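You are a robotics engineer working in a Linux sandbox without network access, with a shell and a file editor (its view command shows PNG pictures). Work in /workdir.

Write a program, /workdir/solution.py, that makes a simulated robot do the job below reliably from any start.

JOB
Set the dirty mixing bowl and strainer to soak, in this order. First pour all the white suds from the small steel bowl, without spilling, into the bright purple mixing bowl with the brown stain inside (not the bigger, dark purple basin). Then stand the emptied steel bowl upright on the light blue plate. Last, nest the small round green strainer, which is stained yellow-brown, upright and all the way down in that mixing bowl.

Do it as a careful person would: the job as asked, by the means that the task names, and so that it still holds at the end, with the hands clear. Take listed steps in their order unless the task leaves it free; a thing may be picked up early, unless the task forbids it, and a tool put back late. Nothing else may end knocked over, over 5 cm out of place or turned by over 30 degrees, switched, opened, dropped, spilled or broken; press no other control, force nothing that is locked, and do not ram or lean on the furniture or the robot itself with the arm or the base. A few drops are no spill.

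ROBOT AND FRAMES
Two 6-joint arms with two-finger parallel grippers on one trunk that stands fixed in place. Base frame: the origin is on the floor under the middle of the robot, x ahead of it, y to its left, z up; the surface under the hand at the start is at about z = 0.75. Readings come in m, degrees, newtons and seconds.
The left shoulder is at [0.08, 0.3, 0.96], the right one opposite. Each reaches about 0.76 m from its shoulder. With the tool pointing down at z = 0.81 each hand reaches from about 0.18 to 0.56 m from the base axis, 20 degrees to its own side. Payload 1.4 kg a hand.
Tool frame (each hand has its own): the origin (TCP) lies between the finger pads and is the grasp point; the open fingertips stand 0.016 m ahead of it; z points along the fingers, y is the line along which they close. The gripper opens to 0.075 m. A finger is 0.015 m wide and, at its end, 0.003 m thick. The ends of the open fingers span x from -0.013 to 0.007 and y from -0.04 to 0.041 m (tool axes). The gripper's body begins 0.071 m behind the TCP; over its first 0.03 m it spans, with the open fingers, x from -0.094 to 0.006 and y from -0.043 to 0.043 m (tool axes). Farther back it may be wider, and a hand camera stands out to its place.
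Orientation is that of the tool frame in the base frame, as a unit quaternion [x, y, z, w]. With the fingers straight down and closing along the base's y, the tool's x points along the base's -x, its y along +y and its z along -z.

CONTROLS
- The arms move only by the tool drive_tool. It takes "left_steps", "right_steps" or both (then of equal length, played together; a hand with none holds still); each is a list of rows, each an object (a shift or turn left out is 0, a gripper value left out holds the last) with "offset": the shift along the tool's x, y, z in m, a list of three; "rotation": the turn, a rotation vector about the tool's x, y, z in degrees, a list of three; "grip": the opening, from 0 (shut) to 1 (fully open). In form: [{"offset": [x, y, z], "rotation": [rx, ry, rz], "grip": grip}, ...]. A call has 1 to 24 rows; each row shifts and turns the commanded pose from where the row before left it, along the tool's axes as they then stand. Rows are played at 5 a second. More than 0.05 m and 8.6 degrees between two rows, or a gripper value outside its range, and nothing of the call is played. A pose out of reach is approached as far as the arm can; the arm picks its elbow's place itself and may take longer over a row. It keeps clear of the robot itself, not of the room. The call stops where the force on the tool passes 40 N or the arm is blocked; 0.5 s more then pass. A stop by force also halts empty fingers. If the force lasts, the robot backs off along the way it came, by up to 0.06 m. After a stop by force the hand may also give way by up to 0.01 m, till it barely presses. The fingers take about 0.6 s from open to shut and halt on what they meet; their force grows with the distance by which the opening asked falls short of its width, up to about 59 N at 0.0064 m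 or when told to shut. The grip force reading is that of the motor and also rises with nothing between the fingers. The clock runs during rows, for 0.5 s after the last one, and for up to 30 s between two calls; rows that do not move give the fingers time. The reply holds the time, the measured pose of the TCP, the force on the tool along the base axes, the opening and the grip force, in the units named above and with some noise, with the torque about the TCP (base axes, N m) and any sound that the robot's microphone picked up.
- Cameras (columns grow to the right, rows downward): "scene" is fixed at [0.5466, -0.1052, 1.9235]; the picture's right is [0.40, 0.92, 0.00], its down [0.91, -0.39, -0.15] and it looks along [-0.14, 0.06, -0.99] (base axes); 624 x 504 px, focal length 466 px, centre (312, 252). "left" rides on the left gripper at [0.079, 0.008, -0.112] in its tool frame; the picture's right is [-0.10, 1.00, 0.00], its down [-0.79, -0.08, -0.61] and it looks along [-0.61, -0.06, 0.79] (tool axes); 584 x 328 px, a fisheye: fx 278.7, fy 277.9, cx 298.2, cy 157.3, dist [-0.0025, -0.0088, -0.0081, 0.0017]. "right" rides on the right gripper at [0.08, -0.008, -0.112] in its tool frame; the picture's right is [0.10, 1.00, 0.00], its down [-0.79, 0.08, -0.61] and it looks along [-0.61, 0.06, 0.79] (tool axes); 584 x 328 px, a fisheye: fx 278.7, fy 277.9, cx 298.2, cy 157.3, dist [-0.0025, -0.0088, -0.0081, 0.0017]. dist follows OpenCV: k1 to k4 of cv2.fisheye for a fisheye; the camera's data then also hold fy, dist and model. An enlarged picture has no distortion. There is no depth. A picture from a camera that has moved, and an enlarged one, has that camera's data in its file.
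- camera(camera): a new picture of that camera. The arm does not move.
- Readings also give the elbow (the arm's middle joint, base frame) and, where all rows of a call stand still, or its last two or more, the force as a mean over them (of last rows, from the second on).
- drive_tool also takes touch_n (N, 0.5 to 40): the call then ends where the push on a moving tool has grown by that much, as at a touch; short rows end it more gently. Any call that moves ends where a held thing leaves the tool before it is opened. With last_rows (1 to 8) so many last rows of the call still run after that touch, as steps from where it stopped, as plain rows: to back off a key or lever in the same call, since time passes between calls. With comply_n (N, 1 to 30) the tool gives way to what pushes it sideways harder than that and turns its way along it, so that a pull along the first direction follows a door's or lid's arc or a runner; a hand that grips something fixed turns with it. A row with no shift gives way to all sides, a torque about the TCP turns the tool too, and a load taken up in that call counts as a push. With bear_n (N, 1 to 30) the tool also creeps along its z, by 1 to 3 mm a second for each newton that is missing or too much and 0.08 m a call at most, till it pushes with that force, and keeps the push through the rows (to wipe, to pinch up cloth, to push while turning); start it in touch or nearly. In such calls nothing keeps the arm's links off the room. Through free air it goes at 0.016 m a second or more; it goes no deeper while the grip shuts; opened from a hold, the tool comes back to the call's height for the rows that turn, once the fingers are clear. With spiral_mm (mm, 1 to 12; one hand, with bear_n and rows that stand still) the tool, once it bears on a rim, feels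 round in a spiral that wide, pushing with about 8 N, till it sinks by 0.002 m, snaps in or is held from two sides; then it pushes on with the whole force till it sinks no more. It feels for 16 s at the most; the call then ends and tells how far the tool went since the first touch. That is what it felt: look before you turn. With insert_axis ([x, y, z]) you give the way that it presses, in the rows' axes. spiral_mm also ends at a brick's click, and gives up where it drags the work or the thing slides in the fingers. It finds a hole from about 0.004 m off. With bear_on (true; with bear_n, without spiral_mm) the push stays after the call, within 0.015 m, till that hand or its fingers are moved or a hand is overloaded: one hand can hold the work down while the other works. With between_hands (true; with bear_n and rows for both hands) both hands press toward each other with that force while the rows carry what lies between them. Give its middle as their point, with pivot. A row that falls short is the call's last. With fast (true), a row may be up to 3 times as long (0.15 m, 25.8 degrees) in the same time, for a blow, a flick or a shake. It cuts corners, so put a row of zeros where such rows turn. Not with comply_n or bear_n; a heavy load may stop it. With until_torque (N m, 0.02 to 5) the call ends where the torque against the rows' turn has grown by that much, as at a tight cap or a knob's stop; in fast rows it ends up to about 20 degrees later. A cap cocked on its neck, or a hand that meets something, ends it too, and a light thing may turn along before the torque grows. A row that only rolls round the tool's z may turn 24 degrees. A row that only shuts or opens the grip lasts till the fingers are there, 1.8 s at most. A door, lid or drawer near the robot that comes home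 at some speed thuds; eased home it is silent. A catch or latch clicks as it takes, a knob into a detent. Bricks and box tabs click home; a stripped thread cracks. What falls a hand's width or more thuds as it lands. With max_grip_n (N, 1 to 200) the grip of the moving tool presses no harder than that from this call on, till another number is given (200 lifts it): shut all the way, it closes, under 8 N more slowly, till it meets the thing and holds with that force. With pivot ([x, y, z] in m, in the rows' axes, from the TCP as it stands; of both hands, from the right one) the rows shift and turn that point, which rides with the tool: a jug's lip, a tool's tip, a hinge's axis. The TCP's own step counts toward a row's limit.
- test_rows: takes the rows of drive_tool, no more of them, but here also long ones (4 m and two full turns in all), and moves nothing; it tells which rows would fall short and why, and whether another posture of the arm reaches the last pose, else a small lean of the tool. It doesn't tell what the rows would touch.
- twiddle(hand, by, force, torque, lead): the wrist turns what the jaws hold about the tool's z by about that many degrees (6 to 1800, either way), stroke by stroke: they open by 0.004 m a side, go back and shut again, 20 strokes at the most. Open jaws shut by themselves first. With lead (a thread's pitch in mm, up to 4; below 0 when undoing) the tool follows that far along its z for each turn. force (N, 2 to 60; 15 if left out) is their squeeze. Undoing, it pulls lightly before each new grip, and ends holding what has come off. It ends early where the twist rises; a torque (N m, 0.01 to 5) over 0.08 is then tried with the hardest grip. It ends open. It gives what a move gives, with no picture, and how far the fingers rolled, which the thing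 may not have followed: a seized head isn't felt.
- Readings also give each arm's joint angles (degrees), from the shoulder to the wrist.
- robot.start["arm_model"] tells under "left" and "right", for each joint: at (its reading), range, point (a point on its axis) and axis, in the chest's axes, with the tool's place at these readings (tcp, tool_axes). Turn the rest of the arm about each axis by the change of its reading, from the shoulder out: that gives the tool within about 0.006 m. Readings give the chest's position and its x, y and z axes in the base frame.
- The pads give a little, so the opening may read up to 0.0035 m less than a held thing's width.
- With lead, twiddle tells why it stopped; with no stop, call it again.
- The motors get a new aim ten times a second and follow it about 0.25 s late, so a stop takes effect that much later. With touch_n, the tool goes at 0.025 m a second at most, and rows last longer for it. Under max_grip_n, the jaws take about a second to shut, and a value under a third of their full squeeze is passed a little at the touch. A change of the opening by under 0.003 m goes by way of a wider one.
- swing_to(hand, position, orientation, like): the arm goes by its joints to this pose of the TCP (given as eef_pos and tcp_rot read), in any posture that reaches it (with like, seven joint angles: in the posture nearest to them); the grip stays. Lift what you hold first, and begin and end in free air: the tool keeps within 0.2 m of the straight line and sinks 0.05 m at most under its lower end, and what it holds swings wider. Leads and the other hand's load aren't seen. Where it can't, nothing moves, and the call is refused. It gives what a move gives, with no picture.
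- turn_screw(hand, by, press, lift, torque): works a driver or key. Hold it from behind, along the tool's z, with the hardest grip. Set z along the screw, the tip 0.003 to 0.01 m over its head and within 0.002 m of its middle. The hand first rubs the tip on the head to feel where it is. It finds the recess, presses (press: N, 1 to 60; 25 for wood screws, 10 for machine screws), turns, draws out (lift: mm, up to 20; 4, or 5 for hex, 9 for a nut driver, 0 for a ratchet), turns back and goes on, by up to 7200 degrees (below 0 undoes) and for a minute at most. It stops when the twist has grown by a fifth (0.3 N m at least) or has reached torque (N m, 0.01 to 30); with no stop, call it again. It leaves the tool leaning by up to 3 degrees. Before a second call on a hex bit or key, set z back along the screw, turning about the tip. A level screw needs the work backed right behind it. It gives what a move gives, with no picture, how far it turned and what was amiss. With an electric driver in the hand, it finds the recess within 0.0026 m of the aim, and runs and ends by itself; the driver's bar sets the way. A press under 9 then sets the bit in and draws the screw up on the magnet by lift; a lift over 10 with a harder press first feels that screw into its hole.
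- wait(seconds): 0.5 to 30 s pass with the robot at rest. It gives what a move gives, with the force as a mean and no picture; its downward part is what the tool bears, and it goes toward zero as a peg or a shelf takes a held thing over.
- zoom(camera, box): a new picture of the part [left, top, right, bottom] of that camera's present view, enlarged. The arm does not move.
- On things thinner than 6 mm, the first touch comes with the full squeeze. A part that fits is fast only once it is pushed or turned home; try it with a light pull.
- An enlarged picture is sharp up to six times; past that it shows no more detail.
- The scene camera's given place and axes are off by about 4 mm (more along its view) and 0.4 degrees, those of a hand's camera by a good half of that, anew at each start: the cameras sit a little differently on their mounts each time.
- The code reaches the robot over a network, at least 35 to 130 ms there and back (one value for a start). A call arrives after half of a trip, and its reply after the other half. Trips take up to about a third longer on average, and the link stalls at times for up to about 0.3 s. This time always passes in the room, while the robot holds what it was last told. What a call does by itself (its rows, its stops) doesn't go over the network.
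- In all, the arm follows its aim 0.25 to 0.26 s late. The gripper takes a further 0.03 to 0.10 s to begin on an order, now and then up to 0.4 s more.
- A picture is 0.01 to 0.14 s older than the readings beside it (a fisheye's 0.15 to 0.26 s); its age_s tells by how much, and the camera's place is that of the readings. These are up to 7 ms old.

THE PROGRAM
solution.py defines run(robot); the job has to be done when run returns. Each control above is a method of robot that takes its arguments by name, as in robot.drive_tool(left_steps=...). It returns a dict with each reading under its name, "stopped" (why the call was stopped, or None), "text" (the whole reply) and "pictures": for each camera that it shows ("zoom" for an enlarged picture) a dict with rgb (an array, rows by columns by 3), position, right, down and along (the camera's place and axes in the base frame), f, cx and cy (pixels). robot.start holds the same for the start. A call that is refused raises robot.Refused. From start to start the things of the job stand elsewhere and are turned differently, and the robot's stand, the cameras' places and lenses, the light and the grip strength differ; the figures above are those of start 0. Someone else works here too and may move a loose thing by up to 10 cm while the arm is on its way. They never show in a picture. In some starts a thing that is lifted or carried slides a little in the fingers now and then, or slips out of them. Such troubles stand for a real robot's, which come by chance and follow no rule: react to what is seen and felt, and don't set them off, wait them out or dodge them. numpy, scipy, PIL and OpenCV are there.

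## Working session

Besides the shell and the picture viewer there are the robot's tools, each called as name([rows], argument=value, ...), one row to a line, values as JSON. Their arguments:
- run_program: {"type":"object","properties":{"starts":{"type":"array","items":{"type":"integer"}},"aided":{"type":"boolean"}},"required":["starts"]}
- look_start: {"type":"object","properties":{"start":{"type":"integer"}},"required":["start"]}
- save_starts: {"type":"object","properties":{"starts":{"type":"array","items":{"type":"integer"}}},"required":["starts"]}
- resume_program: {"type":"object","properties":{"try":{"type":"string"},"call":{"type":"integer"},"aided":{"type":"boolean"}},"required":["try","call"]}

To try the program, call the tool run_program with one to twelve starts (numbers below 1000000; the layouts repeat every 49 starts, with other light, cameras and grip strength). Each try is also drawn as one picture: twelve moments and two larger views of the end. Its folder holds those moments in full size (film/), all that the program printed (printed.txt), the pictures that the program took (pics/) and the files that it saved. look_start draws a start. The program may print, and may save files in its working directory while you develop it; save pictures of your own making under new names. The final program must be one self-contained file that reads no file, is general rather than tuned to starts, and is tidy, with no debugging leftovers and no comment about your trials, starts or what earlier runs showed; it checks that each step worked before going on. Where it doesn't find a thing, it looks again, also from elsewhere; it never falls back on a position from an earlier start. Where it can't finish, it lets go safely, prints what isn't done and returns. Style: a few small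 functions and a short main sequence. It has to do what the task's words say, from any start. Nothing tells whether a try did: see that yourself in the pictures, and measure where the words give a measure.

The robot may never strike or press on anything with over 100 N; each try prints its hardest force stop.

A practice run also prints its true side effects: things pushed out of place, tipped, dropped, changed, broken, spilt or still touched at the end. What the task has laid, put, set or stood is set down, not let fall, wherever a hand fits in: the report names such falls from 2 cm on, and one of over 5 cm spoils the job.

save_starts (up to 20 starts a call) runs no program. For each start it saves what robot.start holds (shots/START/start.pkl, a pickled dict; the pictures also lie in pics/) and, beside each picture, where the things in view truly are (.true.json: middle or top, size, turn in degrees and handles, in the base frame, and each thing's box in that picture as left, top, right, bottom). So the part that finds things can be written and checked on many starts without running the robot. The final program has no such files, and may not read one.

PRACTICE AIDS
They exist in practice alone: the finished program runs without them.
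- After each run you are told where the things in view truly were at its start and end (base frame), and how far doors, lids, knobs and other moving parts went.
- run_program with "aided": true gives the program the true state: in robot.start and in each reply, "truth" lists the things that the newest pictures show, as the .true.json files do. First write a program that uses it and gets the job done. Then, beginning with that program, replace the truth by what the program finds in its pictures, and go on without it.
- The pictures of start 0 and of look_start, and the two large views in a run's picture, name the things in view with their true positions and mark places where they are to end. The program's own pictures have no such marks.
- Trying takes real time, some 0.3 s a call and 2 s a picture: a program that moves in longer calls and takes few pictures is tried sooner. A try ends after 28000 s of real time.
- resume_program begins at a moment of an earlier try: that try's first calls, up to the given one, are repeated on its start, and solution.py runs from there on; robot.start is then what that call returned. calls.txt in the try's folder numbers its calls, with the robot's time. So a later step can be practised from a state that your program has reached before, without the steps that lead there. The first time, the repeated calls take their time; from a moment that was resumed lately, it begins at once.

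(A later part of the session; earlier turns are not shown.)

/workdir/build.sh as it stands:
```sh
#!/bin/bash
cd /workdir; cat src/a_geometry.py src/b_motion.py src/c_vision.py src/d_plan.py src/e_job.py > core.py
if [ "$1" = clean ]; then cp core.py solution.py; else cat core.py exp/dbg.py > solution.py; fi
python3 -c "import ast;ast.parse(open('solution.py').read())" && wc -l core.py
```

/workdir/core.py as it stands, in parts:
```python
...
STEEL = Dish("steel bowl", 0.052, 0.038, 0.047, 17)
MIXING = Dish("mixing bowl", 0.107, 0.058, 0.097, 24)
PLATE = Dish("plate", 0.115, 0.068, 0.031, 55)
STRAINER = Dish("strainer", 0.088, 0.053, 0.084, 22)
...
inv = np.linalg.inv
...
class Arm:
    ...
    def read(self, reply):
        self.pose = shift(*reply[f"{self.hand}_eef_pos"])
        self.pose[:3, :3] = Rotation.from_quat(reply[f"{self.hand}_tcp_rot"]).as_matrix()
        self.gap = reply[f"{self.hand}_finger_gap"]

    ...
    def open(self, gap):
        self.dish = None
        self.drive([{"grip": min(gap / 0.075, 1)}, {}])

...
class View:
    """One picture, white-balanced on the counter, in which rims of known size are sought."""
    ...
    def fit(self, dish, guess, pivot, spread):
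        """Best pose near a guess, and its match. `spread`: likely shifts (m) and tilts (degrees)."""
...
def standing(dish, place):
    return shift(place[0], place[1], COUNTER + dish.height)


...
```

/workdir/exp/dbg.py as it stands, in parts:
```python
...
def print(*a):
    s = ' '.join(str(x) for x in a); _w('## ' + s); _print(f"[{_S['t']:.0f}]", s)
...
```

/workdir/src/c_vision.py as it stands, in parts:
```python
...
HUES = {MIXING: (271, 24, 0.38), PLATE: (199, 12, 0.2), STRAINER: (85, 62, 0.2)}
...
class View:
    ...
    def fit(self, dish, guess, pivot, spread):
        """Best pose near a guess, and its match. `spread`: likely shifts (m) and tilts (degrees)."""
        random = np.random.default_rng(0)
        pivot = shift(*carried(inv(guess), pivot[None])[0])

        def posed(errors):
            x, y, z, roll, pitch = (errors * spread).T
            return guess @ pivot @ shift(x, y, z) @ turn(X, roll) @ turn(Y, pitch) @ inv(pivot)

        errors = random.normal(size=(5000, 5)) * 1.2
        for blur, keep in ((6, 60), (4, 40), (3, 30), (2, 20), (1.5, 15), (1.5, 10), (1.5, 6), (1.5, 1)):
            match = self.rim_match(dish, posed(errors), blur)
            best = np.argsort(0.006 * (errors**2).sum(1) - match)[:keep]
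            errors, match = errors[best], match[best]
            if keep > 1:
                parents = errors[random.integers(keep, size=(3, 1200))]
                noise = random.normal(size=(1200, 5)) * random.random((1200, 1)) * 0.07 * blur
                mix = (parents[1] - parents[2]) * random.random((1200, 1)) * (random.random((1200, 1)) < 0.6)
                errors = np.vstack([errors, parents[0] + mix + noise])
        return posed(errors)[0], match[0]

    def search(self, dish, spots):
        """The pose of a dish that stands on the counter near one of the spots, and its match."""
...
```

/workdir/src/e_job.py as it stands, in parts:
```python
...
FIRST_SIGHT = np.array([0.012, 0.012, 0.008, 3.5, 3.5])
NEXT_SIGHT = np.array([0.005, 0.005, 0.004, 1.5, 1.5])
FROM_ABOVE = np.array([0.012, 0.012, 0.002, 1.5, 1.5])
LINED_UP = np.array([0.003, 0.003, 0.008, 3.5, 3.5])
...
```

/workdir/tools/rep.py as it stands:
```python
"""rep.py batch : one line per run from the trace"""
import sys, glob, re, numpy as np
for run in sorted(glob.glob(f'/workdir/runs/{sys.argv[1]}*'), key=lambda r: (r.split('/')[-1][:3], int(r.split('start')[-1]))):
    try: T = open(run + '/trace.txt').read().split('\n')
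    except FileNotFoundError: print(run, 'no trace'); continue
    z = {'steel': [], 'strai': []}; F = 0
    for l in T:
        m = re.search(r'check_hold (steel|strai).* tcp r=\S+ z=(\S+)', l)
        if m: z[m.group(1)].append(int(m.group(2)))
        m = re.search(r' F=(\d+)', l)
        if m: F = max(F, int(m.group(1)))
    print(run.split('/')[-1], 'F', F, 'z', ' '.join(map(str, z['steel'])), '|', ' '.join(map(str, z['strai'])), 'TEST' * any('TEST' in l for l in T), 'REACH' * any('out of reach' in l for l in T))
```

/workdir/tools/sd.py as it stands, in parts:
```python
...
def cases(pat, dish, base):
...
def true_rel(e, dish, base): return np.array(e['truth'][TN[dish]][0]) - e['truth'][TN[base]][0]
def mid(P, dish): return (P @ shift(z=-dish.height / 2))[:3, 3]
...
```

run_program(starts=[41,2,13,14,15,17,18,19], aided=true)

```text
start 41: the program ran to its end; ended at 155 s after 117 calls; force stops 0; side effects: none; picture: runs/012_start41/film.png
truly, at the start (base frame, m): sauce bowl middle [0.135, -0.476, 0.774], turned -122.0 degrees; mixing bowl middle [0.292, -0.292, 0.799], turned 144.0 degrees; deep plate middle [0.522, -0.088, 0.765], turned -33.0 degrees; deep strainer middle [0.573, -0.389, 0.792], turned -135.0 degrees; purple bowl top [0.292, -0.292, 0.754], turned 144.0 degrees
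truly, at the end (base frame, m): sauce bowl middle [0.519, -0.089, 0.777], turned 169.0 degrees; mixing bowl middle [0.299, -0.292, 0.799], turned 137.0 degrees; deep plate middle [0.522, -0.088, 0.765], turned -33.0 degrees; deep strainer middle [0.299, -0.292, 0.796], turned -48.0 degrees; purple bowl top [0.299, -0.292, 0.754], turned 137.0 degrees
[61] white 0.6916666666666667 stain 0.0
[81] seated [-0.005 -0.     0.022] [ 0.    -0.936]
[95] Mishap: the strainer has been moved
[149] seated [ 0.002  0.    -0.007] [0.888 1.333]
[155] Done.

start 2: the program ran to its end; ended at 167 s after 129 calls; force stops 0; side effects: none; picture: runs/012_start2/film.png
truly, at the start (base frame, m): sauce bowl middle [0.461, -0.277, 0.773], turned 66.0 degrees; mixing bowl middle [0.484, -0.034, 0.799], turned 91.0 degrees; deep plate middle [0.496, 0.279, 0.765], turned -109.0 degrees; deep strainer middle [0.722, -0.001, 0.792], turned 71.0 degrees; purple bowl top [0.484, -0.034, 0.754], turned 91.0 degrees; rinsing basin middle [0.425, 0.655, 0.803], turned -90.0 degrees
truly, at the end (base frame, m): sauce bowl middle [0.496, 0.284, 0.777], turned 98.0 degrees; mixing bowl middle [0.482, -0.032, 0.799], turned 89.0 degrees; deep plate middle [0.496, 0.279, 0.765], turned -109.0 degrees; deep strainer middle [0.482, -0.032, 0.796], turned 47.0 degrees; purple bowl top [0.482, -0.032, 0.754], turned 89.0 degrees
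[58] pour_suds ['right hand out of reach, approached as far as the arm can: row 1 (row 1: joint 4 at its end (1 is at the shoulder); short by 0.005 m and 2.0 degrees)']
[58] Mishap: the right arm fell short of its way
[65] white 0.9833333333333333 stain 0.0
[110] seated [-0.002  0.005  0.022] [-0.436 -0.583]
[161] seated [ 0.001  0.001 -0.006] [ 2.266 -0.41 ]
[167] Done.

start 13: the program ran to its end; ended at 162 s after 124 calls; force stops 0; side effects: none; picture: runs/012_start13/film.png
truly, at the start (base frame, m): sauce bowl middle [0.39, -0.273, 0.773], turned -154.0 degrees; mixing bowl middle [0.443, -0.044, 0.799], turned -3.0 degrees; deep plate middle [0.48, 0.243, 0.765], turned 156.0 degrees; deep strainer middle [0.714, -0.104, 0.792], turned -58.0 degrees; purple bowl top [0.443, -0.044, 0.754], turned -3.0 degrees; rinsing basin middle [0.425, 0.605, 0.803], turned -90.0 degrees
truly, at the end (base frame, m): sauce bowl middle [0.481, 0.251, 0.777], turned -132.0 degrees; mixing bowl middle [0.439, -0.046, 0.799], turned -4.0 degrees; deep plate middle [0.48, 0.243, 0.765], turned 156.0 degrees; deep strainer middle [0.439, -0.046, 0.796], turned -49.0 degrees; purple bowl top [0.439, -0.046, 0.754], turned -4.0 degrees
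[60] white 1.0 stain 0.0
[103] seated [0.002 0.008 0.021] [0.415 0.184]
[156] seated [ 0.001 -0.002 -0.007] [ 1.447 -0.415]
[162] Done.

start 14: the program ran to its end; ended at 167 s after 131 calls; force stops 0; side effects: none; picture: runs/012_start14/film.png
truly, at the start (base frame, m): sauce bowl middle [0.483, -0.21, 0.773], turned -27.0 degrees; mixing bowl middle [0.48, -0.01, 0.799], turned -90.0 degrees; deep plate middle [0.5, 0.25, 0.765], turned -90.0 degrees; deep strainer middle [0.728, 0.0, 0.792], turned -155.0 degrees; purple bowl top [0.48, -0.01, 0.754], turned -90.0 degrees; rinsing basin middle [0.425, 0.655, 0.803], turned -90.0 degrees
truly, at the end (base frame, m): sauce bowl middle [0.504, 0.257, 0.777], turned -26.0 degrees; mixing bowl middle [0.479, -0.011, 0.799], turned -90.0 degrees; deep plate middle [0.5, 0.25, 0.765], turned -90.0 degrees; deep strainer middle [0.479, -0.011, 0.796], turned -159.0 degrees; purple bowl top [0.479, -0.011, 0.754], turned -90.0 degrees
[62] white 0.8333333333333334 stain 0.0
[110] seated [0.004 0.007 0.021] [-0.286 -0.251]
[161] seated [ 0.001 -0.002 -0.007] [ 1.583 -0.348]
[167] Done.

start 15: the program ran to its end; ended at 163 s after 123 calls; force stops 0; side effects: none; picture: runs/012_start15/film.png
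truly, at the start (base frame, m): sauce bowl middle [0.423, -0.308, 0.773], turned -24.0 degrees; mixing bowl middle [0.502, -0.055, 0.799], turned 77.0 degrees; deep plate middle [0.489, 0.384, 0.765], turned -152.0 degrees; deep strainer middle [0.731, 0.099, 0.792], turned -90.0 degrees; purple bowl top [0.502, -0.055, 0.754], turned 77.0 degrees; rinsing basin middle [0.425, 0.705, 0.803], turned -90.0 degrees
truly, at the end (base frame, m): sauce bowl middle [0.487, 0.39, 0.777], turned 24.0 degrees; mixing bowl middle [0.499, -0.057, 0.799], turned 75.0 degrees; deep plate middle [0.489, 0.384, 0.765], turned -152.0 degrees; deep strainer middle [0.498, -0.057, 0.797], turned -92.0 degrees; purple bowl top [0.499, -0.057, 0.754], turned 75.0 degrees
[63] white 1.0 stain 0.0
[106] seated [-0.004  0.005  0.021] [-0.925 -0.51 ]
[156] seated [-0.    -0.003 -0.007] [ 0.801 -1.75 ]
[163] Done.

start 17: the program ran to its end; ended at 140 s after 105 calls; force stops 0; side effects: none; picture: runs/012_start17/film.png
truly, at the start (base frame, m): sauce bowl middle [0.525, -0.275, 0.773], turned -173.0 degrees; mixing bowl middle [0.483, -0.066, 0.799], turned -178.0 degrees; deep plate middle [0.391, 0.25, 0.765], turned 174.0 degrees; deep strainer middle [0.743, 0.019, 0.792], turned -166.0 degrees; purple bowl top [0.483, -0.066, 0.754], turned -178.0 degrees; rinsing basin middle [0.425, 0.655, 0.803], turned -90.0 degrees
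truly, at the end (base frame, m): sauce bowl middle [0.388, 0.24, 0.777], turned -127.0 degrees; mixing bowl middle [0.482, -0.063, 0.799], turned -177.0 degrees; deep plate middle [0.391, 0.25, 0.765], turned 174.0 degrees; deep strainer middle [0.482, -0.063, 0.796], turned 156.0 degrees; purple bowl top [0.482, -0.063, 0.754], turned -177.0 degrees
[59] white 0.7083333333333334 stain 0.0
[79] seated [-0.003 -0.01   0.022] [-0.376  0.71 ]
[134] seated [ 0.     0.001 -0.006] [1.798 0.012]
[140] Done.

start 18: the program ran to its end; ended at 197 s after 147 calls; force stops 0; side effects: none; picture: runs/012_start18/film.png
truly, at the start (base frame, m): sauce bowl middle [0.512, -0.347, 0.773], turned -37.0 degrees; mixing bowl middle [0.452, -0.081, 0.799], turned -86.0 degrees; deep plate middle [0.426, 0.228, 0.765], turned -164.0 degrees; deep strainer middle [0.731, -0.065, 0.792], turned 105.0 degrees; purple bowl top [0.452, -0.081, 0.754], turned -86.0 degrees; rinsing basin middle [0.425, 0.605, 0.803], turned -90.0 degrees
truly, at the end (base frame, m): sauce bowl middle [0.425, 0.222, 0.777], turned 28.0 degrees; mixing bowl middle [0.452, -0.081, 0.799], turned -84.0 degrees; deep plate middle [0.426, 0.228, 0.765], turned -164.0 degrees; deep strainer middle [0.451, -0.082, 0.796], turned 98.0 degrees; purple bowl top [0.452, -0.081, 0.754], turned -84.0 degrees; rinsing basin middle [0.425, 0.605, 0.803], turned -90.0 degrees
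[64] white 0.925 stain 0.0
[77] Mishap: the right arm fell short of its way
[94] stand_on_plate/set_down/move ['right hand out of reach, approached as far as the arm can: row 6 (row 6: the arm is stretched; short by 0.004 m and 1.0 degrees)']
[94] Mishap: the right arm fell short of its way
[98] Mishap: the right arm fell short of its way
[110] stand_on_plate/set_down/move ['right hand out of reach, approached as far as the arm can: row 4 (row 4: the arm is stretched; short by 0.005 m and 3.0 degrees)']
[110] Mishap: the right arm fell short of its way
[133] seated [-0.003 -0.006  0.021] [-0.139  0.305]
[191] seated [-0.001 -0.001 -0.006] [1.818 0.426]
[197] Done.

start 19: the program ran to its end; ended at 161 s after 124 calls; force stops 0; side effects: none; picture: runs/012_start19/film.png
truly, at the start (base frame, m): sauce bowl middle [0.567, -0.332, 0.773], turned 82.0 degrees; mixing bowl middle [0.487, -0.024, 0.799], turned 167.0 degrees; deep plate middle [0.48, 0.299, 0.765], turned -6.0 degrees; deep strainer middle [0.72, 0.041, 0.792], turned 90.0 degrees; purple bowl top [0.487, -0.024, 0.754], turned 167.0 degrees; rinsing basin middle [0.475, 0.655, 0.803], turned -90.0 degrees
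truly, at the end (base frame, m): sauce bowl middle [0.483, 0.301, 0.777], turned 119.0 degrees; mixing bowl middle [0.485, -0.023, 0.799], turned 163.0 degrees; deep plate middle [0.48, 0.299, 0.765], turned -6.0 degrees; deep strainer middle [0.485, -0.023, 0.796], turned 53.0 degrees; purple bowl top [0.485, -0.023, 0.754], turned 163.0 degrees
[62] white 0.44166666666666665 stain 0.0
[104] seated [0.002 0.002 0.021] [-0.339 -0.057]
[155] seated [ 0.002  0.001 -0.007] [ 1.536 -0.156]
[161] Done.
```

```bash
cd /workdir; python3 tools/rep.py 012; grep -v "/search" runs/012_start18/trace.txt | sed -n '/white/,/seated/p' | cut -c1-260; echo; grep -v "/search" runs/012_start2/trace.txt | sed -n '/pour_suds\/take\/rise/,/white/p' | cut -c1-200
```

```text
012_start2 F 9 z -7 -7 0 1 5 4 -6 -5 -5 -5 -5 | -3 -4 2 2 2 2 2  REACH
012_start13 F 9 z -4 -2 1 1 3 2 -7 -6 -5 -6 -6 | -1 0 -1 -1 0 0 0  
012_start14 F 10 z -5 -6 -5 -4 -4 -5 -4 -2 -2 -2 -2 | -3 -3 -1 2 2 1 1  
012_start15 F 10 z -9 -10 -10 -7 -3 -6 -3 -2 -2 -2 -1 | -3 -3 -3 -4 -3 -3 -2  
012_start17 F 11 z -7 -5 -6 -4 -1 -2 0 -2 -2 | -1 1 -1 -1 -1 -1 0  
012_start18 F 15 z -7 -6 -4 -3 -1 -3 -3 -3 -4 -3 -2 -2 -1 -1 -2 -1 -2 | -2 -4 -2 -3 -3 -2 -3  REACH
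012_start19 F 9 z -6 -7 -6 -4 -2 -3 -5 -6 -6 -6 -6 | -3 -5 -1 -1 -1 -1 -1  
012_start41 F 7 z -9 -8 -9 -6 -4 -4 -6 -5 -5 | 1 1 3 2 3 5 3  
 41   63.5 ## white 0.925 stain 0.0
 44   70.0 stand_on_plate/set_down/travel r n=17 p=[0.418 0.175 0.872] q=[ 54  59  45  46 -13  46] g=0.0042 F=13 steel=[0.42, 0.206, 0.837]/7 
 45   70.0     #15 check_hold steel bowl 0.75 d=[ 0. -2.  1.] dn=[-1.  0.] n=[2. 1.] tcp r=52 z=-3
 46   70.0     #16 line_up steel bowl 0.28 d=[-5. 27.  1.] dn=[ 1. -1.] n=[ 1. -0.] tcp r=27 z=-0
 46   70.0     #15 sight plate 0.35 d=[ 4. 17. 14.] dn=[-2. -3.] n=[-2. -3.] tcp r=15 z=80
 47   73.8 stand_on_plate/set_down/move r n=8 p=[0.421 0.19  0.832] q=[ 55  60  54  32 -15  49] g=0.0042 F=7 steel=[0.428, 0.221, 0.798]/2 
 48   75.0 stand_on_plate/set_down/move r n=3 p=[0.42  0.19  0.831] q=[ 55  60  54  32 -15  49] g=0.0042 F=4 steel=[0.426, 0.221, 0.796]/2 
 49   75.0     #17 check_hold steel bowl 0.75 d=[-1.  0.  0.] dn=[ 0. -1.] n=[-2. -3.] tcp r=52 z=-3
 49   75.0     #17 sight plate 0.23 d=[ 6. 14. -8.] dn=[5. 4.] n=[5. 4.] tcp r=11 z=62
 50   77.3 stand_on_plate/set_down/move r n=6 p=[0.434 0.205 0.846] q=[ 54  74  22  52 -14  49] g=0.0039 F=9 steel=[0.424, 0.22, 0.781]/8 
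 50   77.3 ## Mishap: the right arm fell short of its way
 52   81.0 back_off/rise r n=15 p=[0.37  0.096 0.901] q=[ 53  35  79  39 -14  47] g=0.0039 F=6 steel=[0.372, 0.128, 0.866]/9 
 53   82.4 back_off r n=4 p=[0.37  0.097 0.9  ] q=[ 53  32  86  31 -14  47] g=0.0039 F=6 steel=[0.374, 0.129, 0.867]/5 
 56   85.5 stand_on_plate/set_down/travel r n=6 p=[0.423 0.177 0.878] q=[ 53  57  48  43 -14  48] g=0.0039 F=10 steel=[0.429, 0.209, 0.845]/4 
 57   85.5     #19 check_hold steel bowl 0.74 d=[ 1. -1.  0.] dn=[-0.  0.] n=[-0. -1.] tcp r=51 z=-3
 58   85.5     #20 line_up steel bowl 0.31 d=[ 4. 17.  1.] dn=[ 0. -0.] n=[-0. -2.] tcp r=18 z=-1
 58   85.5     #19 sight plate 0.40 d=[ 6. 17. 16.] dn=[-2. -4.] n=[-2. -4.] tcp r=11 z=87
 59   89.4 stand_on_plate/set_down/move r n=8 p=[0.424 0.189 0.842] q=[ 54  59  53  33 -14  49] g=0.0039 F=3 steel=[0.43, 0.221, 0.809]/2 
 60   89.4     #21 check_hold steel bowl 0.76 d=[0. 0. 0.] dn=[-0. -0.] n=[-2. -3.] tcp r=51 z=-4
 60   89.4     #21 sight plate 0.36 d=[ 2. 16. 16.] dn=[-2. -4.] n=[-2. -4.] tcp r=4 z=51
 61   91.5 stand_on_plate/set_down/move r n=5 p=[0.421 0.193 0.823] q=[ 55  60  57  28 -15  49] g=0.0039 F=2 steel=[0.428, 0.224, 0.79]/1 
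 62   91.5     #22 check_hold steel bowl 0.76 d=[-1.  1. -0.] dn=[ 0. -0.] n=[-2. -4.] tcp r=52 z=-3
 62   91.5     #22 sight plate 0.23 d=[ 4. 14. -8.] dn=[5. 5.] n=[5. 5.] tcp r=7 z=56
 63   93.8 stand_on_plate/set_down/move r n=7 p=[0.438 0.215 0.843] q=[ 54  75  21  50 -14  49] g=0.0039 F=6 steel=[0.432, 0.23, 0.78]/6 ['right hand out of reach, approached as far as the arm can: row 6 (row 6: the arm is stretched; short by 0.004 m and 1.0 d
 63   93.8 ## Mishap: the right arm fell short of its way
 65   97.6 back_off/rise r n=15 p=[0.369 0.096 0.883] q=[ 53  37  79  39 -14  48] g=0.0039 F=5 steel=[0.371, 0.127, 0.847]/11 
 65   97.6 ## Mishap: the right arm fell short of its way
 68  100.8 stand_on_plate/set_down/travel r n=6 p=[0.423 0.176 0.876] q=[ 53  57  48  42 -14  47] g=0.0039 F=7 steel=[0.428, 0.207, 0.842]/3 
 69  100.8     #24 check_hold steel bowl 0.74 d=[ 0. -0. -0.] dn=[ 0. -0.] n=[-1. -1.] tcp r=52 z=-2
 70  100.8     #25 line_up steel bowl 0.32 d=[ 2. 17.  0.] dn=[ 0. -0.] n=[-1. -2.] tcp r=17 z=-0
 70  100.8     #24 sight plate 0.40 d=[ 6. 17. 16.] dn=[-2. -4.] n=[-2. -4.] tcp r=12 z=84
 71  104.7 stand_on_plate/set_down/move r n=8 p=[0.424 0.189 0.84 ] q=[ 54  59  54  33 -14  48] g=0.0039 F=2 steel=[0.43, 0.221, 0.807]/2 
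 72  104.7     #26 check_hold steel bowl 0.74 d=[-0.  1. -1.] dn=[ 0. -0.] n=[-2. -4.] tcp r=52 z=-2
 72  104.7     #26 sight plate 0.34 d=[ 4. 16. 16.] dn=[-1. -4.] n=[-1. -4.] tcp r=3 z=48
 73  106.7 stand_on_plate/set_down/move r n=5 p=[0.422 0.191 0.828] q=[ 54  60  54  32 -14  48] g=0.0039 F=3 steel=[0.428, 0.223, 0.795]/2 
 74  107.9 stand_on_plate/set_down/move r n=3 p=[0.422 0.19  0.824] q=[ 54  61  54  32 -14  48] g=0.0039 F=3 steel=[0.427, 0.222, 0.791]/2 
 75  107.9     #27 check_hold steel bowl 0.73 d=[-2.  1. -1.] dn=[ 0. -0.] n=[-2. -4.] tcp r=54 z=-1
 75  107.9     #27 sight plate 0.24 d=[-5. 16. -6.] dn=[6. 7.] n=[6. 7.] tcp r=7 z=53
 76  109.8 stand_on_plate/set_down/move r n=6 p=[0.431 0.208 0.84 ] q=[ 54  75  20  52 -13  47] g=0.0039 F=8 steel=[0.425, 0.223, 0.78]/7 ['right hand out of reach, approached as far as the arm can: row 4 (row 4: the arm is stretched; short by 0.005 m and 3.0 
 76  109.8 ## Mishap: the right arm fell short of its way
 78  113.8 back_off/rise r n=16 p=[0.359 0.091 0.893] q=[ 53  35  80  40 -13  46] g=0.0039 F=2 steel=[0.36, 0.122, 0.858]/11 
 79  115.2 back_off r n=4 p=[0.36  0.091 0.894] q=[ 53  30  89  30 -13  46] g=0.0039 F=5 steel=[0.362, 0.123, 0.86]/5 
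 82  118.2 stand_on_plate/set_down/travel r n=6 p=[0.423 0.174 0.879] q=[ 53  57  48  43 -13  46] g=0.0039 F=9 steel=[0.427, 0.206, 0.845]/4 
 83  118.2     #29 check_hold steel bowl 0.71 d=[0. 0. 0.] dn=[ 0. -0.] n=[-1. -2.] tcp r=54 z=-1
 84  118.2     #30 line_up steel bowl 0.27 d=[ 4. 19.  0.] dn=[-0. -0.] n=[-1. -2.] tcp r=19 z=-0
 84  118.2     #29 sight plate 0.38 d=[ 2. 17. 17.] dn=[-3. -3.] n=[-3. -3.] tcp r=14 z=84
 85  122.0 stand_on_plate/set_down/move r n=8 p=[0.419 0.188 0.847] q=[ 54  59  52  36 -14  46] g=0.0039 F=2 steel=[0.424, 0.22, 0.813]/2 
 86  122.0     #31 check_hold steel bowl 0.74 d=[ 1. -1.  1.] dn=[-0. -0.] n=[-3. -2.] tcp r=53 z=-2
 86  122.0     #31 sight plate 0.33 d=[ 5. 17. 17.] dn=[-1. -3.] n=[-1. -3.] tcp r=6 z=53
 87  124.2 stand_on_plate/set_down/move r n=6 p=[0.423 0.192 0.822] q=[ 54  62  51  34 -13  47] g=0.0039 F=9 steel=[0.426, 0.225, 0.789]/3 
 88  125.4 stand_on_plate/set_down/move r n=3 p=[0.424 0.191 0.824] q=[ 54  62  50  34 -13  47] g=0.0039 F=8 steel=[0.427, 0.224, 0.791]/3 
 89  125.4     #32 check_hold steel bowl 0.72 d=[ 0.  1. -1.] dn=[ 0. -0.] n=[-1. -3.] tcp r=53 z=-1
 89  125.4     #32 sight plate 0.34 d=[ 3. 14. 16.] dn=[-3. -3.] n=[-3. -3.] tcp r=5 z=31
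 90  127.2 stand_on_plate/set_down/move r n=4 p=[0.424 0.191 0.811] q=[ 54  62  54  30 -13  47] g=0.0039 F=9 steel=[0.427, 0.224, 0.778]/2 
 91  128.6 stand_on_plate/set_down/move r n=3 p=[0.423 0.19  0.811] q=[ 54  61  57  28 -13  46] g=0.0039 F=15 steel=[0.426, 0.223, 0.778]/1 
 92  128.6 stand_on_plate/set_down/check_hold camera steel=[0.426, 0.222, 0.778]/1
 92  128.6     #33 check_hold steel bowl 0.74 d=[ 0. -1.  1.] dn=[0. 0.] n=[-3. -4.] tcp r=52 z=-2
 93  130.1 stand_on_plate/set_down/let_go/open r n=2 p=[0.42  0.186 0.809] q=[ 54  61  57  28 -13  46] g=0.025 F=2 steel=[0.425, 0.222, 0.777]/0 
 94  132.9 stand_on_plate/set_down/let_go r n=11 p=[0.405 0.176 0.851] q=[ 55  53  62  31 -13  47] g=0.025 F=7 
 95  132.9     #34 sight plate 0.56 d=[-2.  3.  2.] dn=[-1. -0.] n=[-3. -3.] tcp r=67 z=56
 95  132.9     #34 sight steel bowl 0.83 d=[-3. -6.  1.] dn=[-0.  0.] n=[-3. -3.] tcp r=61 z=34
 95  132.9 ## seated [-0.003 -0.006  0.021] [-0.139  0.305]

 23   28.6 pour_suds/take/rise r n=6 p=[ 0.406 -0.289  0.818] q=[  8  12 136   8 -27  77] g=0.003 F=5 steel=[0.448, -0.277, 0.793]/2 
 24   28.6     #6 check_hold steel bowl 0.74 d=[-2.  1. -1.] dn=[ 1. -2.] n=[-3.  1.] tcp r=50 z=-7
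 26   31.5 pour_suds/take/rise r n=11 p=[ 0.405 -0.29   0.912] q=[  8  -1 125  32 -27  77] g=0.003 F=4 steel=[0.446, -0.277, 0.887]/2 
 27   31.5     #7 check_hold steel bowl 0.73 d=[ 0.  4. -0.] dn=[ 0. -1.] n=[-3.  2.] tcp r=50 z=-7
 29   37.2 pour_suds r n=24 p=[ 0.543 -0.141  0.938] q=[13 38 66 47 18 -3] g=0.0024 F=8 steel=[0.528, -0.101, 0.905]/4 
 30   38.8 pour_suds r n=5 p=[ 0.555 -0.125  0.935] q=[ 14  46  53  56  22 -13] g=0.0024 F=9 steel=[0.532, -0.088, 0.902]/4 
 31   38.8     #8 check_hold steel bowl 0.67 d=[-1. -2. -9.] dn=[-2. -6.] n=[-9. -1.] tcp r=51 z=0
 32   38.8     #9 line_up steel bowl 0.78 d=[ 1. 14. -0.] dn=[-0.  1.] n=[-8. -0.] tcp r=14 z=-0
 33   43.1 pour_suds r n=12 p=[ 0.537 -0.124  0.927] q=[ 17  51  43  67  14 -12] g=0.0024 F=9 steel=[0.511, -0.094, 0.889]/11 
 35   49.3 pour_suds r n=23 p=[ 0.515 -0.093  0.965] q=[ 35  43  55  60 -30  -9] g=0.0022 F=7 steel=[0.509, -0.092, 0.907]/50 
 36   49.3     #11 check_hold steel bowl 0.72 d=[ 2. -2.  1.] dn=[1. 1.] n=[-21.  37.] tcp r=49 z=1
 37   54.6 pour_suds r n=23 p=[ 0.477 -0.024  0.978] q=[ 53  69  31  81 -84   5] g=0.0019 F=5 steel=[0.508, -0.059, 0.935]/102 
 38   54.6     #12 check_hold steel bowl 0.73 d=[-0.  1. -4.] dn=[ 1. -0.] n=[-28.  49.] tcp r=50 z=5
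 39   57.4 pour_suds wait steel=[0.507, -0.059, 0.93]/102
 40   58.1 pour_suds r n=21 p=[ 0.476 -0.022  0.975] q=[ 53  70  30  82 -83   4] g=0.0019 F=3 steel=[0.506, -0.057, 0.933]/103 ['right hand out of reach, approached as far as the arm can: row 1 (row 1
 40   58.1 ## Mishap: the right arm fell short of its way
 41   63.5 back_off r n=24 p=[ 0.474 -0.019  0.968] q=[35 46 42 70 -2  3] g=0.0019 F=2 steel=[0.453, 0.004, 0.918]/20 
 42   65.4 back_off r n=7 p=[ 0.474 -0.02   0.968] q=[29 45 46 67 13  4] g=0.0019 F=8 steel=[0.45, 0.014, 0.928]/7 
 43   65.4 ## white 0.9833333333333333 stain 0.0
```

```bash
cd /workdir; cat > tools/sd3.py <<'EOF'
import sys; sys.path.insert(0, '/workdir/tools')
from sd import *
import sd
def newcases(pat, dish, base):
    for run in sorted(glob.glob(f'/workdir/runs/{pat}/log.pkl')):
        L = pickle.load(open(run, 'rb'))
        for i, e in enumerate(L):
            if 'set_down/line_up' in e['who'] and e['fits'][-1]['dish'] == dish.name and 'search' not in e['fits'][-1]['who']:
                H = [L[i - 1]]
                for h in L[i + 1:]:
                    if 'set_down/check_hold' not in h['who'] or len(h['fits']) < 2 or len(H) == (3 if dish is STEEL else 4): break
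                    H.append(h)
                yield run.split('/')[-2], e, H
def allcases(dish, base):
    for run, e, H in list(cases('00[89]*', dish, base)) + list(newcases('01[2-9]*', dish, base)):
        held = H[0]['fits'][0]['pose']; b = [f for f in e['fits'] if f['dish'] == base.name][0]
        P, m = View(e['pic']).fit(dish, held, held[:3, 3], FROM_ABOVE)
        yield run, H, (standing(base, (b['pose'] - P + held)[:2, 3]), LINED_UP) if m > .5 else (b['pose'], FIRST_SIGHT)
if __name__ == '__main__':
  dish, base = ((STEEL, PLATE), (STRAINER, MIXING))[int(sys.argv[1])]
  C = list(allcases(dish, base))
  for kind in (None, [.003, .003, .004, 1.2, 1.2], [.004, .004, .006, 1.5, 1.5]):
    E = []
    for run, H, (guess, sp) in C:
        r = []
        for h in H:
            held = h['fits'][0]['pose']
            G, m = View(h['pic']).fit(base, guess, held[:3, 3], np.array(sp))
            if kind: guess, sp = G, kind
            r.append([*(1000 * (mid(inv(G) @ held, dish) + [0, 0, base.height / 2] - true_rel(h, dish, base))), 100 * m])
        if np.abs(np.array(r)[1:, :3]).max(initial=0) > 10: print('   ', run, *np.array(r))
        if len(r) == (3 if dish is STEEL else 4): E.append(r)
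    E = np.array(E); print(base.name, kind, len(E)); print('  mean', *E.mean(0), '\n  sd  ', *E.std(0), '\n  max ', *np.abs(E).max(0), 'minmatch', E[..., 3].min(0))
EOF
(python3 tools/sd3.py 0 > /tmp/a.txt & python3 tools/sd3.py 1 > /tmp/b.txt; wait); cat /tmp/a.txt /tmp/b.txt; python3 tools/ov.py a 012_start18 15 16 17 21 22 32
```

```text
    009_start11 [-5. -3. -3. 31.] [-2. -7. -3. 35.] [ -1. -10.  -3.  36.]
    012_start17 [ 0.  8. -2. 38.] [ 6. 11.  1. 36.] [ 3.  9. -4. 37.]
    012_start18 [ 0.  6.  1. 35.] [-7.  5. 23. 23.]
    012_start18 [-4.  7. -1. 40.] [-14.   8.  20.  26.] [-6.  5. 24. 23.]
    012_start18 [-2.  7. -2. 40.] [-16.  10.  19.  25.] [ 5.  4. 20. 24.]
plate None 24
  mean [-1. -1. -3. 32.] [-2. -2.  1. 32.] [ 0. -3.  0. 32.] 
  sd   [2. 4. 3. 4.] [5. 6. 6. 4.] [3. 5. 7. 5.] 
  max  [ 5. 10. 14. 40.] [16. 11. 20. 42.] [ 6. 10. 24. 39.] minmatch [24. 24. 23.]
    009_start11 [-5. -3. -3. 31.] [-2. -7. -3. 35.] [ -2. -10.  -3.  35.]
    012_start17 [ 0.  8. -2. 38.] [ 5. 11.  1. 36.] [ 3.  9. -3. 37.]
plate [0.003, 0.003, 0.004, 1.2, 1.2] 24
  mean [-1. -1. -3. 32.] [-0. -3. -2. 33.] [ 1. -3. -2. 32.] 
  sd   [2. 4. 3. 4.] [3. 5. 2. 5.] [2. 6. 2. 5.] 
  max  [ 5. 10. 14. 40.] [ 7. 11.  9. 42.] [ 7. 10.  8. 39.] minmatch [24. 16. 20.]
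    009_start11 [-5. -3. -3. 31.] [-2. -8. -3. 36.] [  0. -11.  -4.  36.]
    012_start17 [ 0.  8. -2. 38.] [ 6. 11.  1. 36.] [ 2.  9. -4. 38.]
plate [0.004, 0.004, 0.006, 1.5, 1.5] 24
  mean [-1. -1. -3. 32.] [-0. -3. -1. 34.] [ 1. -4. -2. 33.] 
  sd   [2. 4. 3. 4.] [3. 6. 2. 4.] [2. 6. 2. 4.] 
  max  [ 5. 10. 14. 40.] [ 7. 11.  6. 42.] [ 7. 11.  5. 39.] minmatch [24. 27. 24.]
    008_start8 [-8.  6. 16. 23.] [-5.  3. 13. 25.] [-6.  2.  0. 28.] [-2. -2.  1. 29.]
    009_start6 [ 1.  4.  8. 22.] [-1.  2. 12. 21.] [ 2.  2.  1. 39.] [ 2.  2.  2. 41.]
    012_start15 [ 0.  4. 11. 29.] [ 0.  8. 17. 24.] [-2.  3.  2. 28.] [-2.  0.  2. 31.]
    012_start17 [-3. -1.  4. 28.] [-5. -1. 11. 25.] [-7.  0.  1. 28.] [-4.  1.  3. 27.]
    012_start18 [-5.  1. 14. 24.] [-5.  1. 16. 24.] [-2. -1.  2. 39.] [-2. -2.  4. 35.]
    012_start41 [-498. -466.    6.   15.] [-499. -466.   11.   16.] [-500. -464.    8.   14.] [-499. -464.    7.   12.]
mixing bowl None 22
  mean [-23. -20.   5.  25.] [-24. -21.   8.  23.] [-25. -20.   1.  30.] [-24. -21.   2.  30.] 
  sd   [104.  97.   6.   4.] [104.  97.   4.   2.] [104.  97.   2.   5.] [104.  97.   2.   6.] 
  max  [498. 466.  16.  34.] [499. 466.  17.  25.] [500. 464.   8.  39.] [499. 464.   7.  41.] minmatch [15. 16. 14. 12.]
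    008_start0 [-1. -0.  9. 23.] [-3.  0. 11. 24.] [-2. -1.  3. 37.] [-1. -2.  2. 38.]
    008_start8 [-8.  6. 16. 23.] [-9.  7. 15. 26.] [-9.  7. 15. 21.] [-10.   8.  16.  13.]
    009_start6 [ 1.  4.  8. 22.] [-5.  1. 14. 21.] [-0.  2.  2. 39.] [-0.  1.  3. 40.]
    012_start15 [ 0.  4. 11. 29.] [ 0.  7. 13. 23.] [-2.  3.  2. 27.] [-2. -0.  2. 31.]
    012_start18 [-5.  1. 14. 24.] [-7.  5. 16. 24.] [-2. -0.  2. 40.] [-0. -2.  2. 35.]
    012_start19 [-1. -0.  9. 26.] [-5. -1. 11. 23.] [-7. -0.  9. 18.] [-3.  2.  0. 26.]
    012_start41 [-498. -466.    6.   15.] [-500. -469.    8.   15.] [-501. -468.    9.   14.] [-501. -469.   10.   13.]
mixing bowl [0.003, 0.003, 0.004, 1.2, 1.2] 22
  mean [-23. -20.   5.  25.] [-24. -20.   6.  22.] [-23. -21.   4.  25.] [-23. -21.   3.  28.] 
  sd   [104.  97.   6.   4.] [104.  98.   6.   2.] [104.  98.   3.   7.] [104.  98.   3.   8.] 
  max  [498. 466.  16.  34.] [500. 469.  16.  26.] [501. 468.  15.  40.] [501. 469.  16.  40.] minmatch [15. 15. 14. 13.]
    008_start0 [-1. -0.  9. 23.] [-3.  1. 12. 24.] [-2. -1.  3. 37.] [ 1. -3.  2. 39.]
    008_start8 [-8.  6. 16. 23.] [-9.  7. 16. 26.] [-9.  7. 15. 22.] [-10.   8.  16.  13.]
    009_start6 [ 1.  4.  8. 22.] [-5.  1. 14. 21.] [ 1.  2.  1. 39.] [ 2.  2.  2. 41.]
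    012_start15 [ 0.  4. 11. 29.] [ 0.  7. 14. 23.] [-2.  3.  1. 28.] [-2. -0.  2. 31.]
    012_start18 [-5.  1. 14. 24.] [-7.  5. 15. 24.] [-1. -1.  2. 40.] [-0. -2.  2. 35.]
    012_start19 [-1. -0.  9. 26.] [-7. -1. 13. 23.] [-6.  1.  0. 26.] [-5.  2.  1. 26.]
    012_start41 [-498. -466.    6.   15.] [-499. -469.   12.   16.] [-502. -469.   16.   16.] [-503. -469.   19.   14.]
mixing bowl [0.004, 0.004, 0.006, 1.5, 1.5] 22
  mean [-23. -20.   5.  25.] [-24. -20.   7.  23.] [-24. -21.   3.  27.] [-23. -21.   3.  29.] 
  sd   [104.  97.   6.   4.] [104.  98.   6.   2.] [104.  98.   4.   6.] [105.  98.   5.   7.] 
  max  [498. 466.  16.  34.] [499. 469.  16.  26.] [502. 469.  16.  40.] [503. 469.  19.  41.] minmatch [15. 16. 16. 13.]
```

View /workdir/view/a.png

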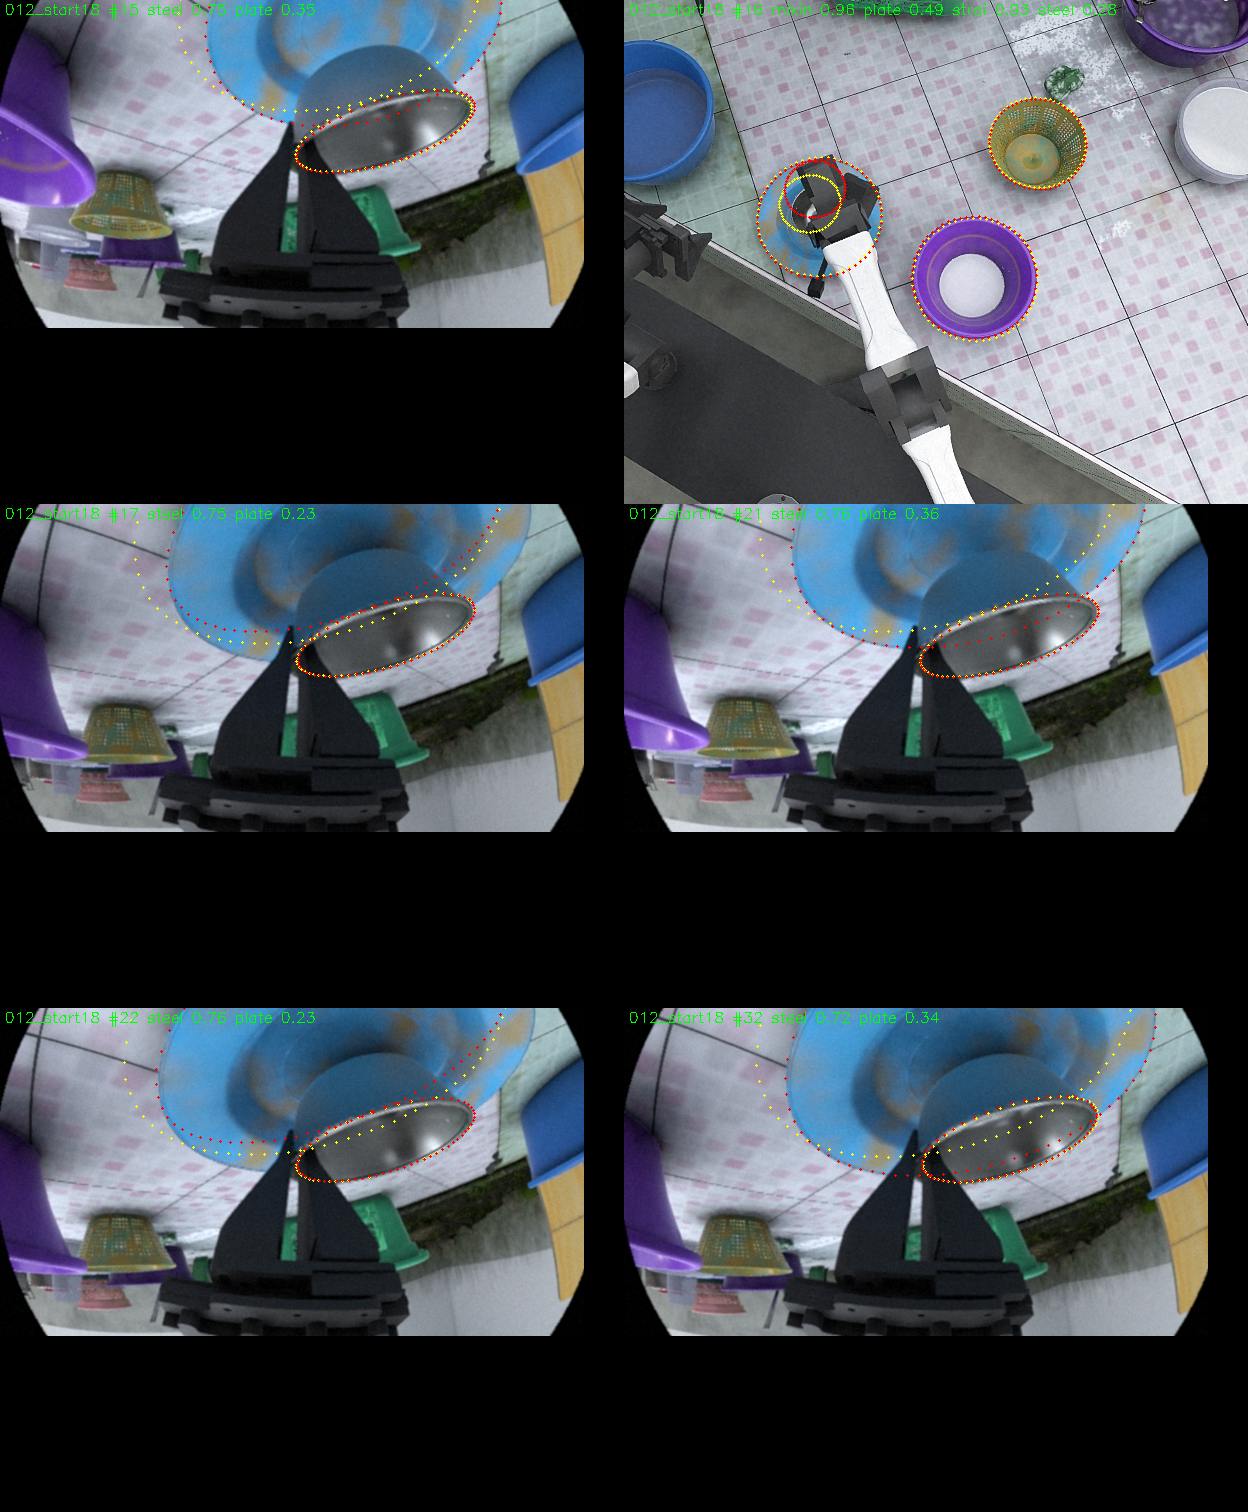

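```bash
cd /workdir; grep "line_up/search mixing" runs/012_start41/trace.txt; python3 - <<'EOF'
p='/workdir/src/c_vision.py'; s=open(p).read()
s=s.replace('''        for blur, keep in ((6, 60), (4, 40), (3, 30), (2, 20), (1.5, 15), (1.5, 10), (1.5, 6), (1.5, 1)):
''','''        stages = [(12, 100), (8, 80)] if self.close_up and dish in HUES else []
        for blur, keep in stages + [(6, 60), (4, 40), (3, 30), (2, 20), (1.5, 15), (1.5, 10), (1.5, 6), (1.5, 1)]:
''')
open(p,'w').write(s)
p='/workdir/tools/sd3.py'; s=open(p).read()
s=s.replace("(None, [.003, .003, .004, 1.2, 1.2], [.004, .004, .006, 1.5, 1.5])","(None, NEXT_SIGHT)")
s=s.replace("            if kind: guess, sp = G, kind\n","""            if kind is not None and r: G, m = max((G, m), View(h['pic']).fit(base, last, held[:3, 3], kind), key=lambda f: f[1])
            last = G
""").replace("        P, m = View(e","        if b['match'] < .3: b = dict(pose=H[0]['fits'][1]['guess'])\n        P, m = View(e")
open(p,'w').write(s)
EOF
./build.sh; (python3 tools/sd3.py 0 > /tmp/a.txt & python3 tools/sd3.py 1 > /tmp/b.txt; wait); cat /tmp/a.txt /tmp/b.txt
```

```text
796 core.py
    008_start0 [-1. -3. -3. 36.] [-5. -1. 16. 23.] [-4. -7. -4. 31.]
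    009_start2 [-2. -6. -0. 28.] [-2. -3.  1. 26.] [  0. -10.  12.  19.]
    012_start17 [ 1.  9. -2. 38.] [ 6. 11.  1. 36.] [ 2.  9. -4. 38.]
    012_start18 [-1.  6.  0. 35.] [-10.   6.  24.  23.]
    012_start18 [-9.  7. -1. 40.] [-13.   8.  20.  26.] [-6.  5. 24. 23.]
    012_start18 [-2.  7. -1. 39.] [-4.  3. 18. 23.] [ 5.  4. 20. 24.]
    012_start18 [-8. 10. -3. 37.] [-9.  6. 18. 26.] [ 1.  4. 21. 23.]
    012_start2 [-2. -6. -2. 33.] [ 1. -5.  8. 22.] [ 1. -7. 14. 20.]
plate None 24
  mean [-2. -1. -3. 31.] [-2. -2.  3. 31.] [-0. -3.  2. 30.] 
  sd   [3. 5. 3. 7.] [4. 5. 7. 5.] [2. 5. 9. 6.] 
  max  [ 9. 10. 14. 40.] [13. 11. 20. 42.] [ 6. 10. 24. 39.] minmatch [11. 22. 19.]
    009_start11 [-5. -3. -3. 31.] [-2. -8. -3. 36.] [ -0. -11.  -4.  36.]
    012_start17 [ 1.  9. -2. 38.] [ 6. 11.  2. 36.] [ 2.  9. -4. 38.]
plate [0. 0. 0. 2. 2.] 24
  mean [-2. -1. -3. 31.] [-0. -3. -1. 34.] [ 1. -4. -2. 33.] 
  sd   [3. 5. 3. 7.] [3. 6. 2. 3.] [2. 6. 2. 4.] 
  max  [ 9. 10. 14. 40.] [ 7. 11.  7. 42.] [ 8. 11.  5. 39.] minmatch [11. 28. 24.]
    008_start8 [-7.  6. 14. 23.] [-5.  3. 14. 25.] [-6.  2.  0. 29.] [-3. -4.  8. 24.]
    009_start6 [ 0.  4.  8. 22.] [-1.  2. 13. 21.] [ 2.  2.  1. 39.] [ 2.  2.  2. 40.]
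    012_start15 [ 1.  5. 12. 30.] [ 0.  8. 17. 24.] [-2.  4.  2. 28.] [-2. -0.  2. 31.]
    012_start17 [-3. -1.  5. 28.] [-5. -1. 10. 25.] [-7. -0.  1. 28.] [-3.  1.  2. 27.]
    012_start18 [-5.  1. 13. 24.] [-5.  1. 16. 24.] [-2. -1.  2. 39.] [-3. -2.  5. 34.]
mixing bowl None 22
  mean [-1.  1.  4. 25.] [-1.  1.  6. 23.] [-3.  1.  1. 30.] [-1.  0.  2. 30.] 
  sd   [3. 2. 5. 3.] [2. 2. 6. 1.] [3. 1. 1. 4.] [2. 1. 2. 5.] 
  max  [ 7.  6. 14. 33.] [ 5.  8. 17. 25.] [ 7.  4.  3. 39.] [ 6.  4.  8. 40.] minmatch [20. 20. 22. 23.]
    008_start0 [-1.  0.  9. 23.] [-3.  1. 12. 24.] [-1. -2.  3. 37.] [ 0. -3.  2. 39.]
    008_start8 [-7.  6. 14. 23.] [-5.  3. 14. 25.] [-6.  2.  0. 29.] [-2. -2.  1. 28.]
    009_start6 [ 0.  4.  8. 22.] [-1.  2. 13. 21.] [ 1.  2.  1. 39.] [ 2.  2.  2. 41.]
    012_start15 [ 1.  5. 12. 30.] [ 0.  8. 17. 24.] [-2.  4.  2. 28.] [-2.  0.  2. 31.]
    012_start17 [-3. -1.  5. 28.] [-5. -1. 10. 25.] [-7. -0.  1. 28.] [-4.  2.  3. 28.]
    012_start18 [-5.  1. 13. 24.] [-5.  1. 16. 24.] [-1. -1.  1. 40.] [-0. -2.  2. 35.]
    012_start19 [-0. -0.  7. 26.] [-5. -1. 10. 23.] [-5.  2. -0. 29.] [-3.  2. -0. 26.]
mixing bowl [0. 0. 0. 2. 2.] 22
  mean [-1.  1.  4. 25.] [-2.  1.  8. 23.] [-3.  1.  1. 30.] [-2.  0.  2. 31.] 
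  sd   [3. 2. 5. 3.] [2. 2. 4. 1.] [2. 2. 1. 4.] [3. 2. 1. 4.] 
  max  [ 7.  6. 14. 33.] [ 7.  8. 17. 25.] [ 7.  5.  3. 40.] [ 8.  4.  3. 41.] minmatch [20. 21. 23. 25.]
```

```bash
cd /workdir; grep -h "search mixing" runs/012_start41/trace.txt | cut -c1-120; python3 - <<'EOF'
p='/workdir/src/c_vision.py'; s=open(p).read()
s=s.replace('''        stages = [(12, 100), (8, 80)] if self.close_up and dish in HUES else []
        for blur, keep in stages + [(6, 60), (4, 40), (3, 30), (2, 20), (1.5, 15), (1.5, 10), (1.5, 6), (1.5, 1)]:
''','''        for blur, keep in ((6, 60), (4, 40), (3, 30), (2, 20), (1.5, 15), (1.5, 10), (1.5, 6), (1.5, 1)):
''')
open(p,'w').write(s)
EOF
cat > tools/sc.py <<'EOF'
"""scene search scores, right against wrong, over all logs"""
import sys, glob, re, numpy as np, collections
R = collections.defaultdict(list); K = {'steel bowl': 'steel', 'mixing bowl': 'mix', 'plate': 'plate', 'strainer': 'str'}
for f in glob.glob(f'/workdir/runs/{sys.argv[1]}/trace.txt'):
    T = {}
    for l in open(f):
        for m in re.finditer(r'(\w+)=\[([-\d.]+), ([-\d.]+), [-\d.]+\]/', l): T[m.group(1)] = np.array([float(m.group(2)), float(m.group(3))])
        m = re.search(r'search (steel bowl|mixing bowl|plate|strainer) ([-\d.]+) \[\s*([-\d.]+)\s+([-\d.]+)', l)
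        if m and K[m.group(1)] in T:
            e = np.linalg.norm(T[K[m.group(1)]] - [float(m.group(3)), float(m.group(4))]); R[m.group(1), e < 0.03].append((float(m.group(2)), f.split('/')[-2]))
for k in sorted(R):
    v = sorted(R[k], reverse=not k[1]); print(k, len(v), v[:6])
EOF
python3 tools/sc.py '0*'
```

```text
  0    0.0     search mixing bowl 0.67 [ 0.299 -0.289]
  9   10.7     pour_suds/survey/search mixing bowl 0.78 [ 0.299 -0.289]
 13   17.1     pour_suds/take/check_unmoved/search mixing bowl 0.97 [ 0.299 -0.289]
 33   38.1     pour_suds/line_up/check_unmoved/search mixing bowl 0.52 [ 0.299 -0.288]
 35   42.0     pour_suds/check_unmoved/search mixing bowl 0.55 [ 0.298 -0.288]
 42   61.1     suds_are_poured/survey/search mixing bowl 0.52 [ 0.298 -0.288]
 43   61.1     rests_on/survey/search mixing bowl 0.52 [ 0.298 -0.288]
 47   67.9     stand_on_plate/set_down/line_up/check_unmoved/search mixing bowl 0.97 [ 0.299 -0.289]
 62   87.2     rests_on/survey/search mixing bowl 0.82 [ 0.299 -0.289]
 63   87.2     rests_on/survey/search mixing bowl 0.82 [ 0.299 -0.289]
 67   94.6     nest_strainer/take/check_unmoved/search mixing bowl 0.56 [ 0.299 -0.288]
 75  103.9     rests_on/survey/search mixing bowl 0.82 [ 0.299 -0.289]
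 79  110.4     nest_strainer/take/check_unmoved/search mixing bowl 0.56 [ 0.3   -0.289]
 98  130.2     nest_strainer/set_down/line_up/check_unmoved/search mixing bowl 0.18 [0.797 0.176]
117  154.6     rests_on/survey/search mixing bowl 0.85 [ 0.307 -0.289]
('mixing bowl', np.True_) 142 [(0.37, '009_start11'), (0.38, '009_start10'), (0.39, '009_start1'), (0.39, '009_start6'), (0.42, '009_start2'), (0.49, '008_start16')]
('plate', np.False_) 2 [(0.25, '008_start16'), (0.25, '008_start16')]
('plate', np.True_) 132 [(0.32, '008_start16'), (0.34, '008_start16'), (0.35, '008_start16'), (0.36, '009_start5'), (0.38, '008_start16'), (0.41, '008_start16')]
('steel bowl', np.False_) 8 [(0.47, '009_start5'), (0.42, '009_start4'), (0.39, '009_start3'), (0.39, '008_start16'), (0.38, '009_start3'), (0.38, '008_start16')]
('steel bowl', np.True_) 127 [(0.36, '009_start4'), (0.4, '012_start17'), (0.44, '009_start3'), (0.47, '012_start41'), (0.48, '009_start3'), (0.54, '012_start17')]
('strainer', np.True_) 131 [(0.66, '009_start1'), (0.69, '012_start41'), (0.72, '009_start3'), (0.73, '009_start3'), (0.76, '009_start11'), (0.78, '008_start16')]
```

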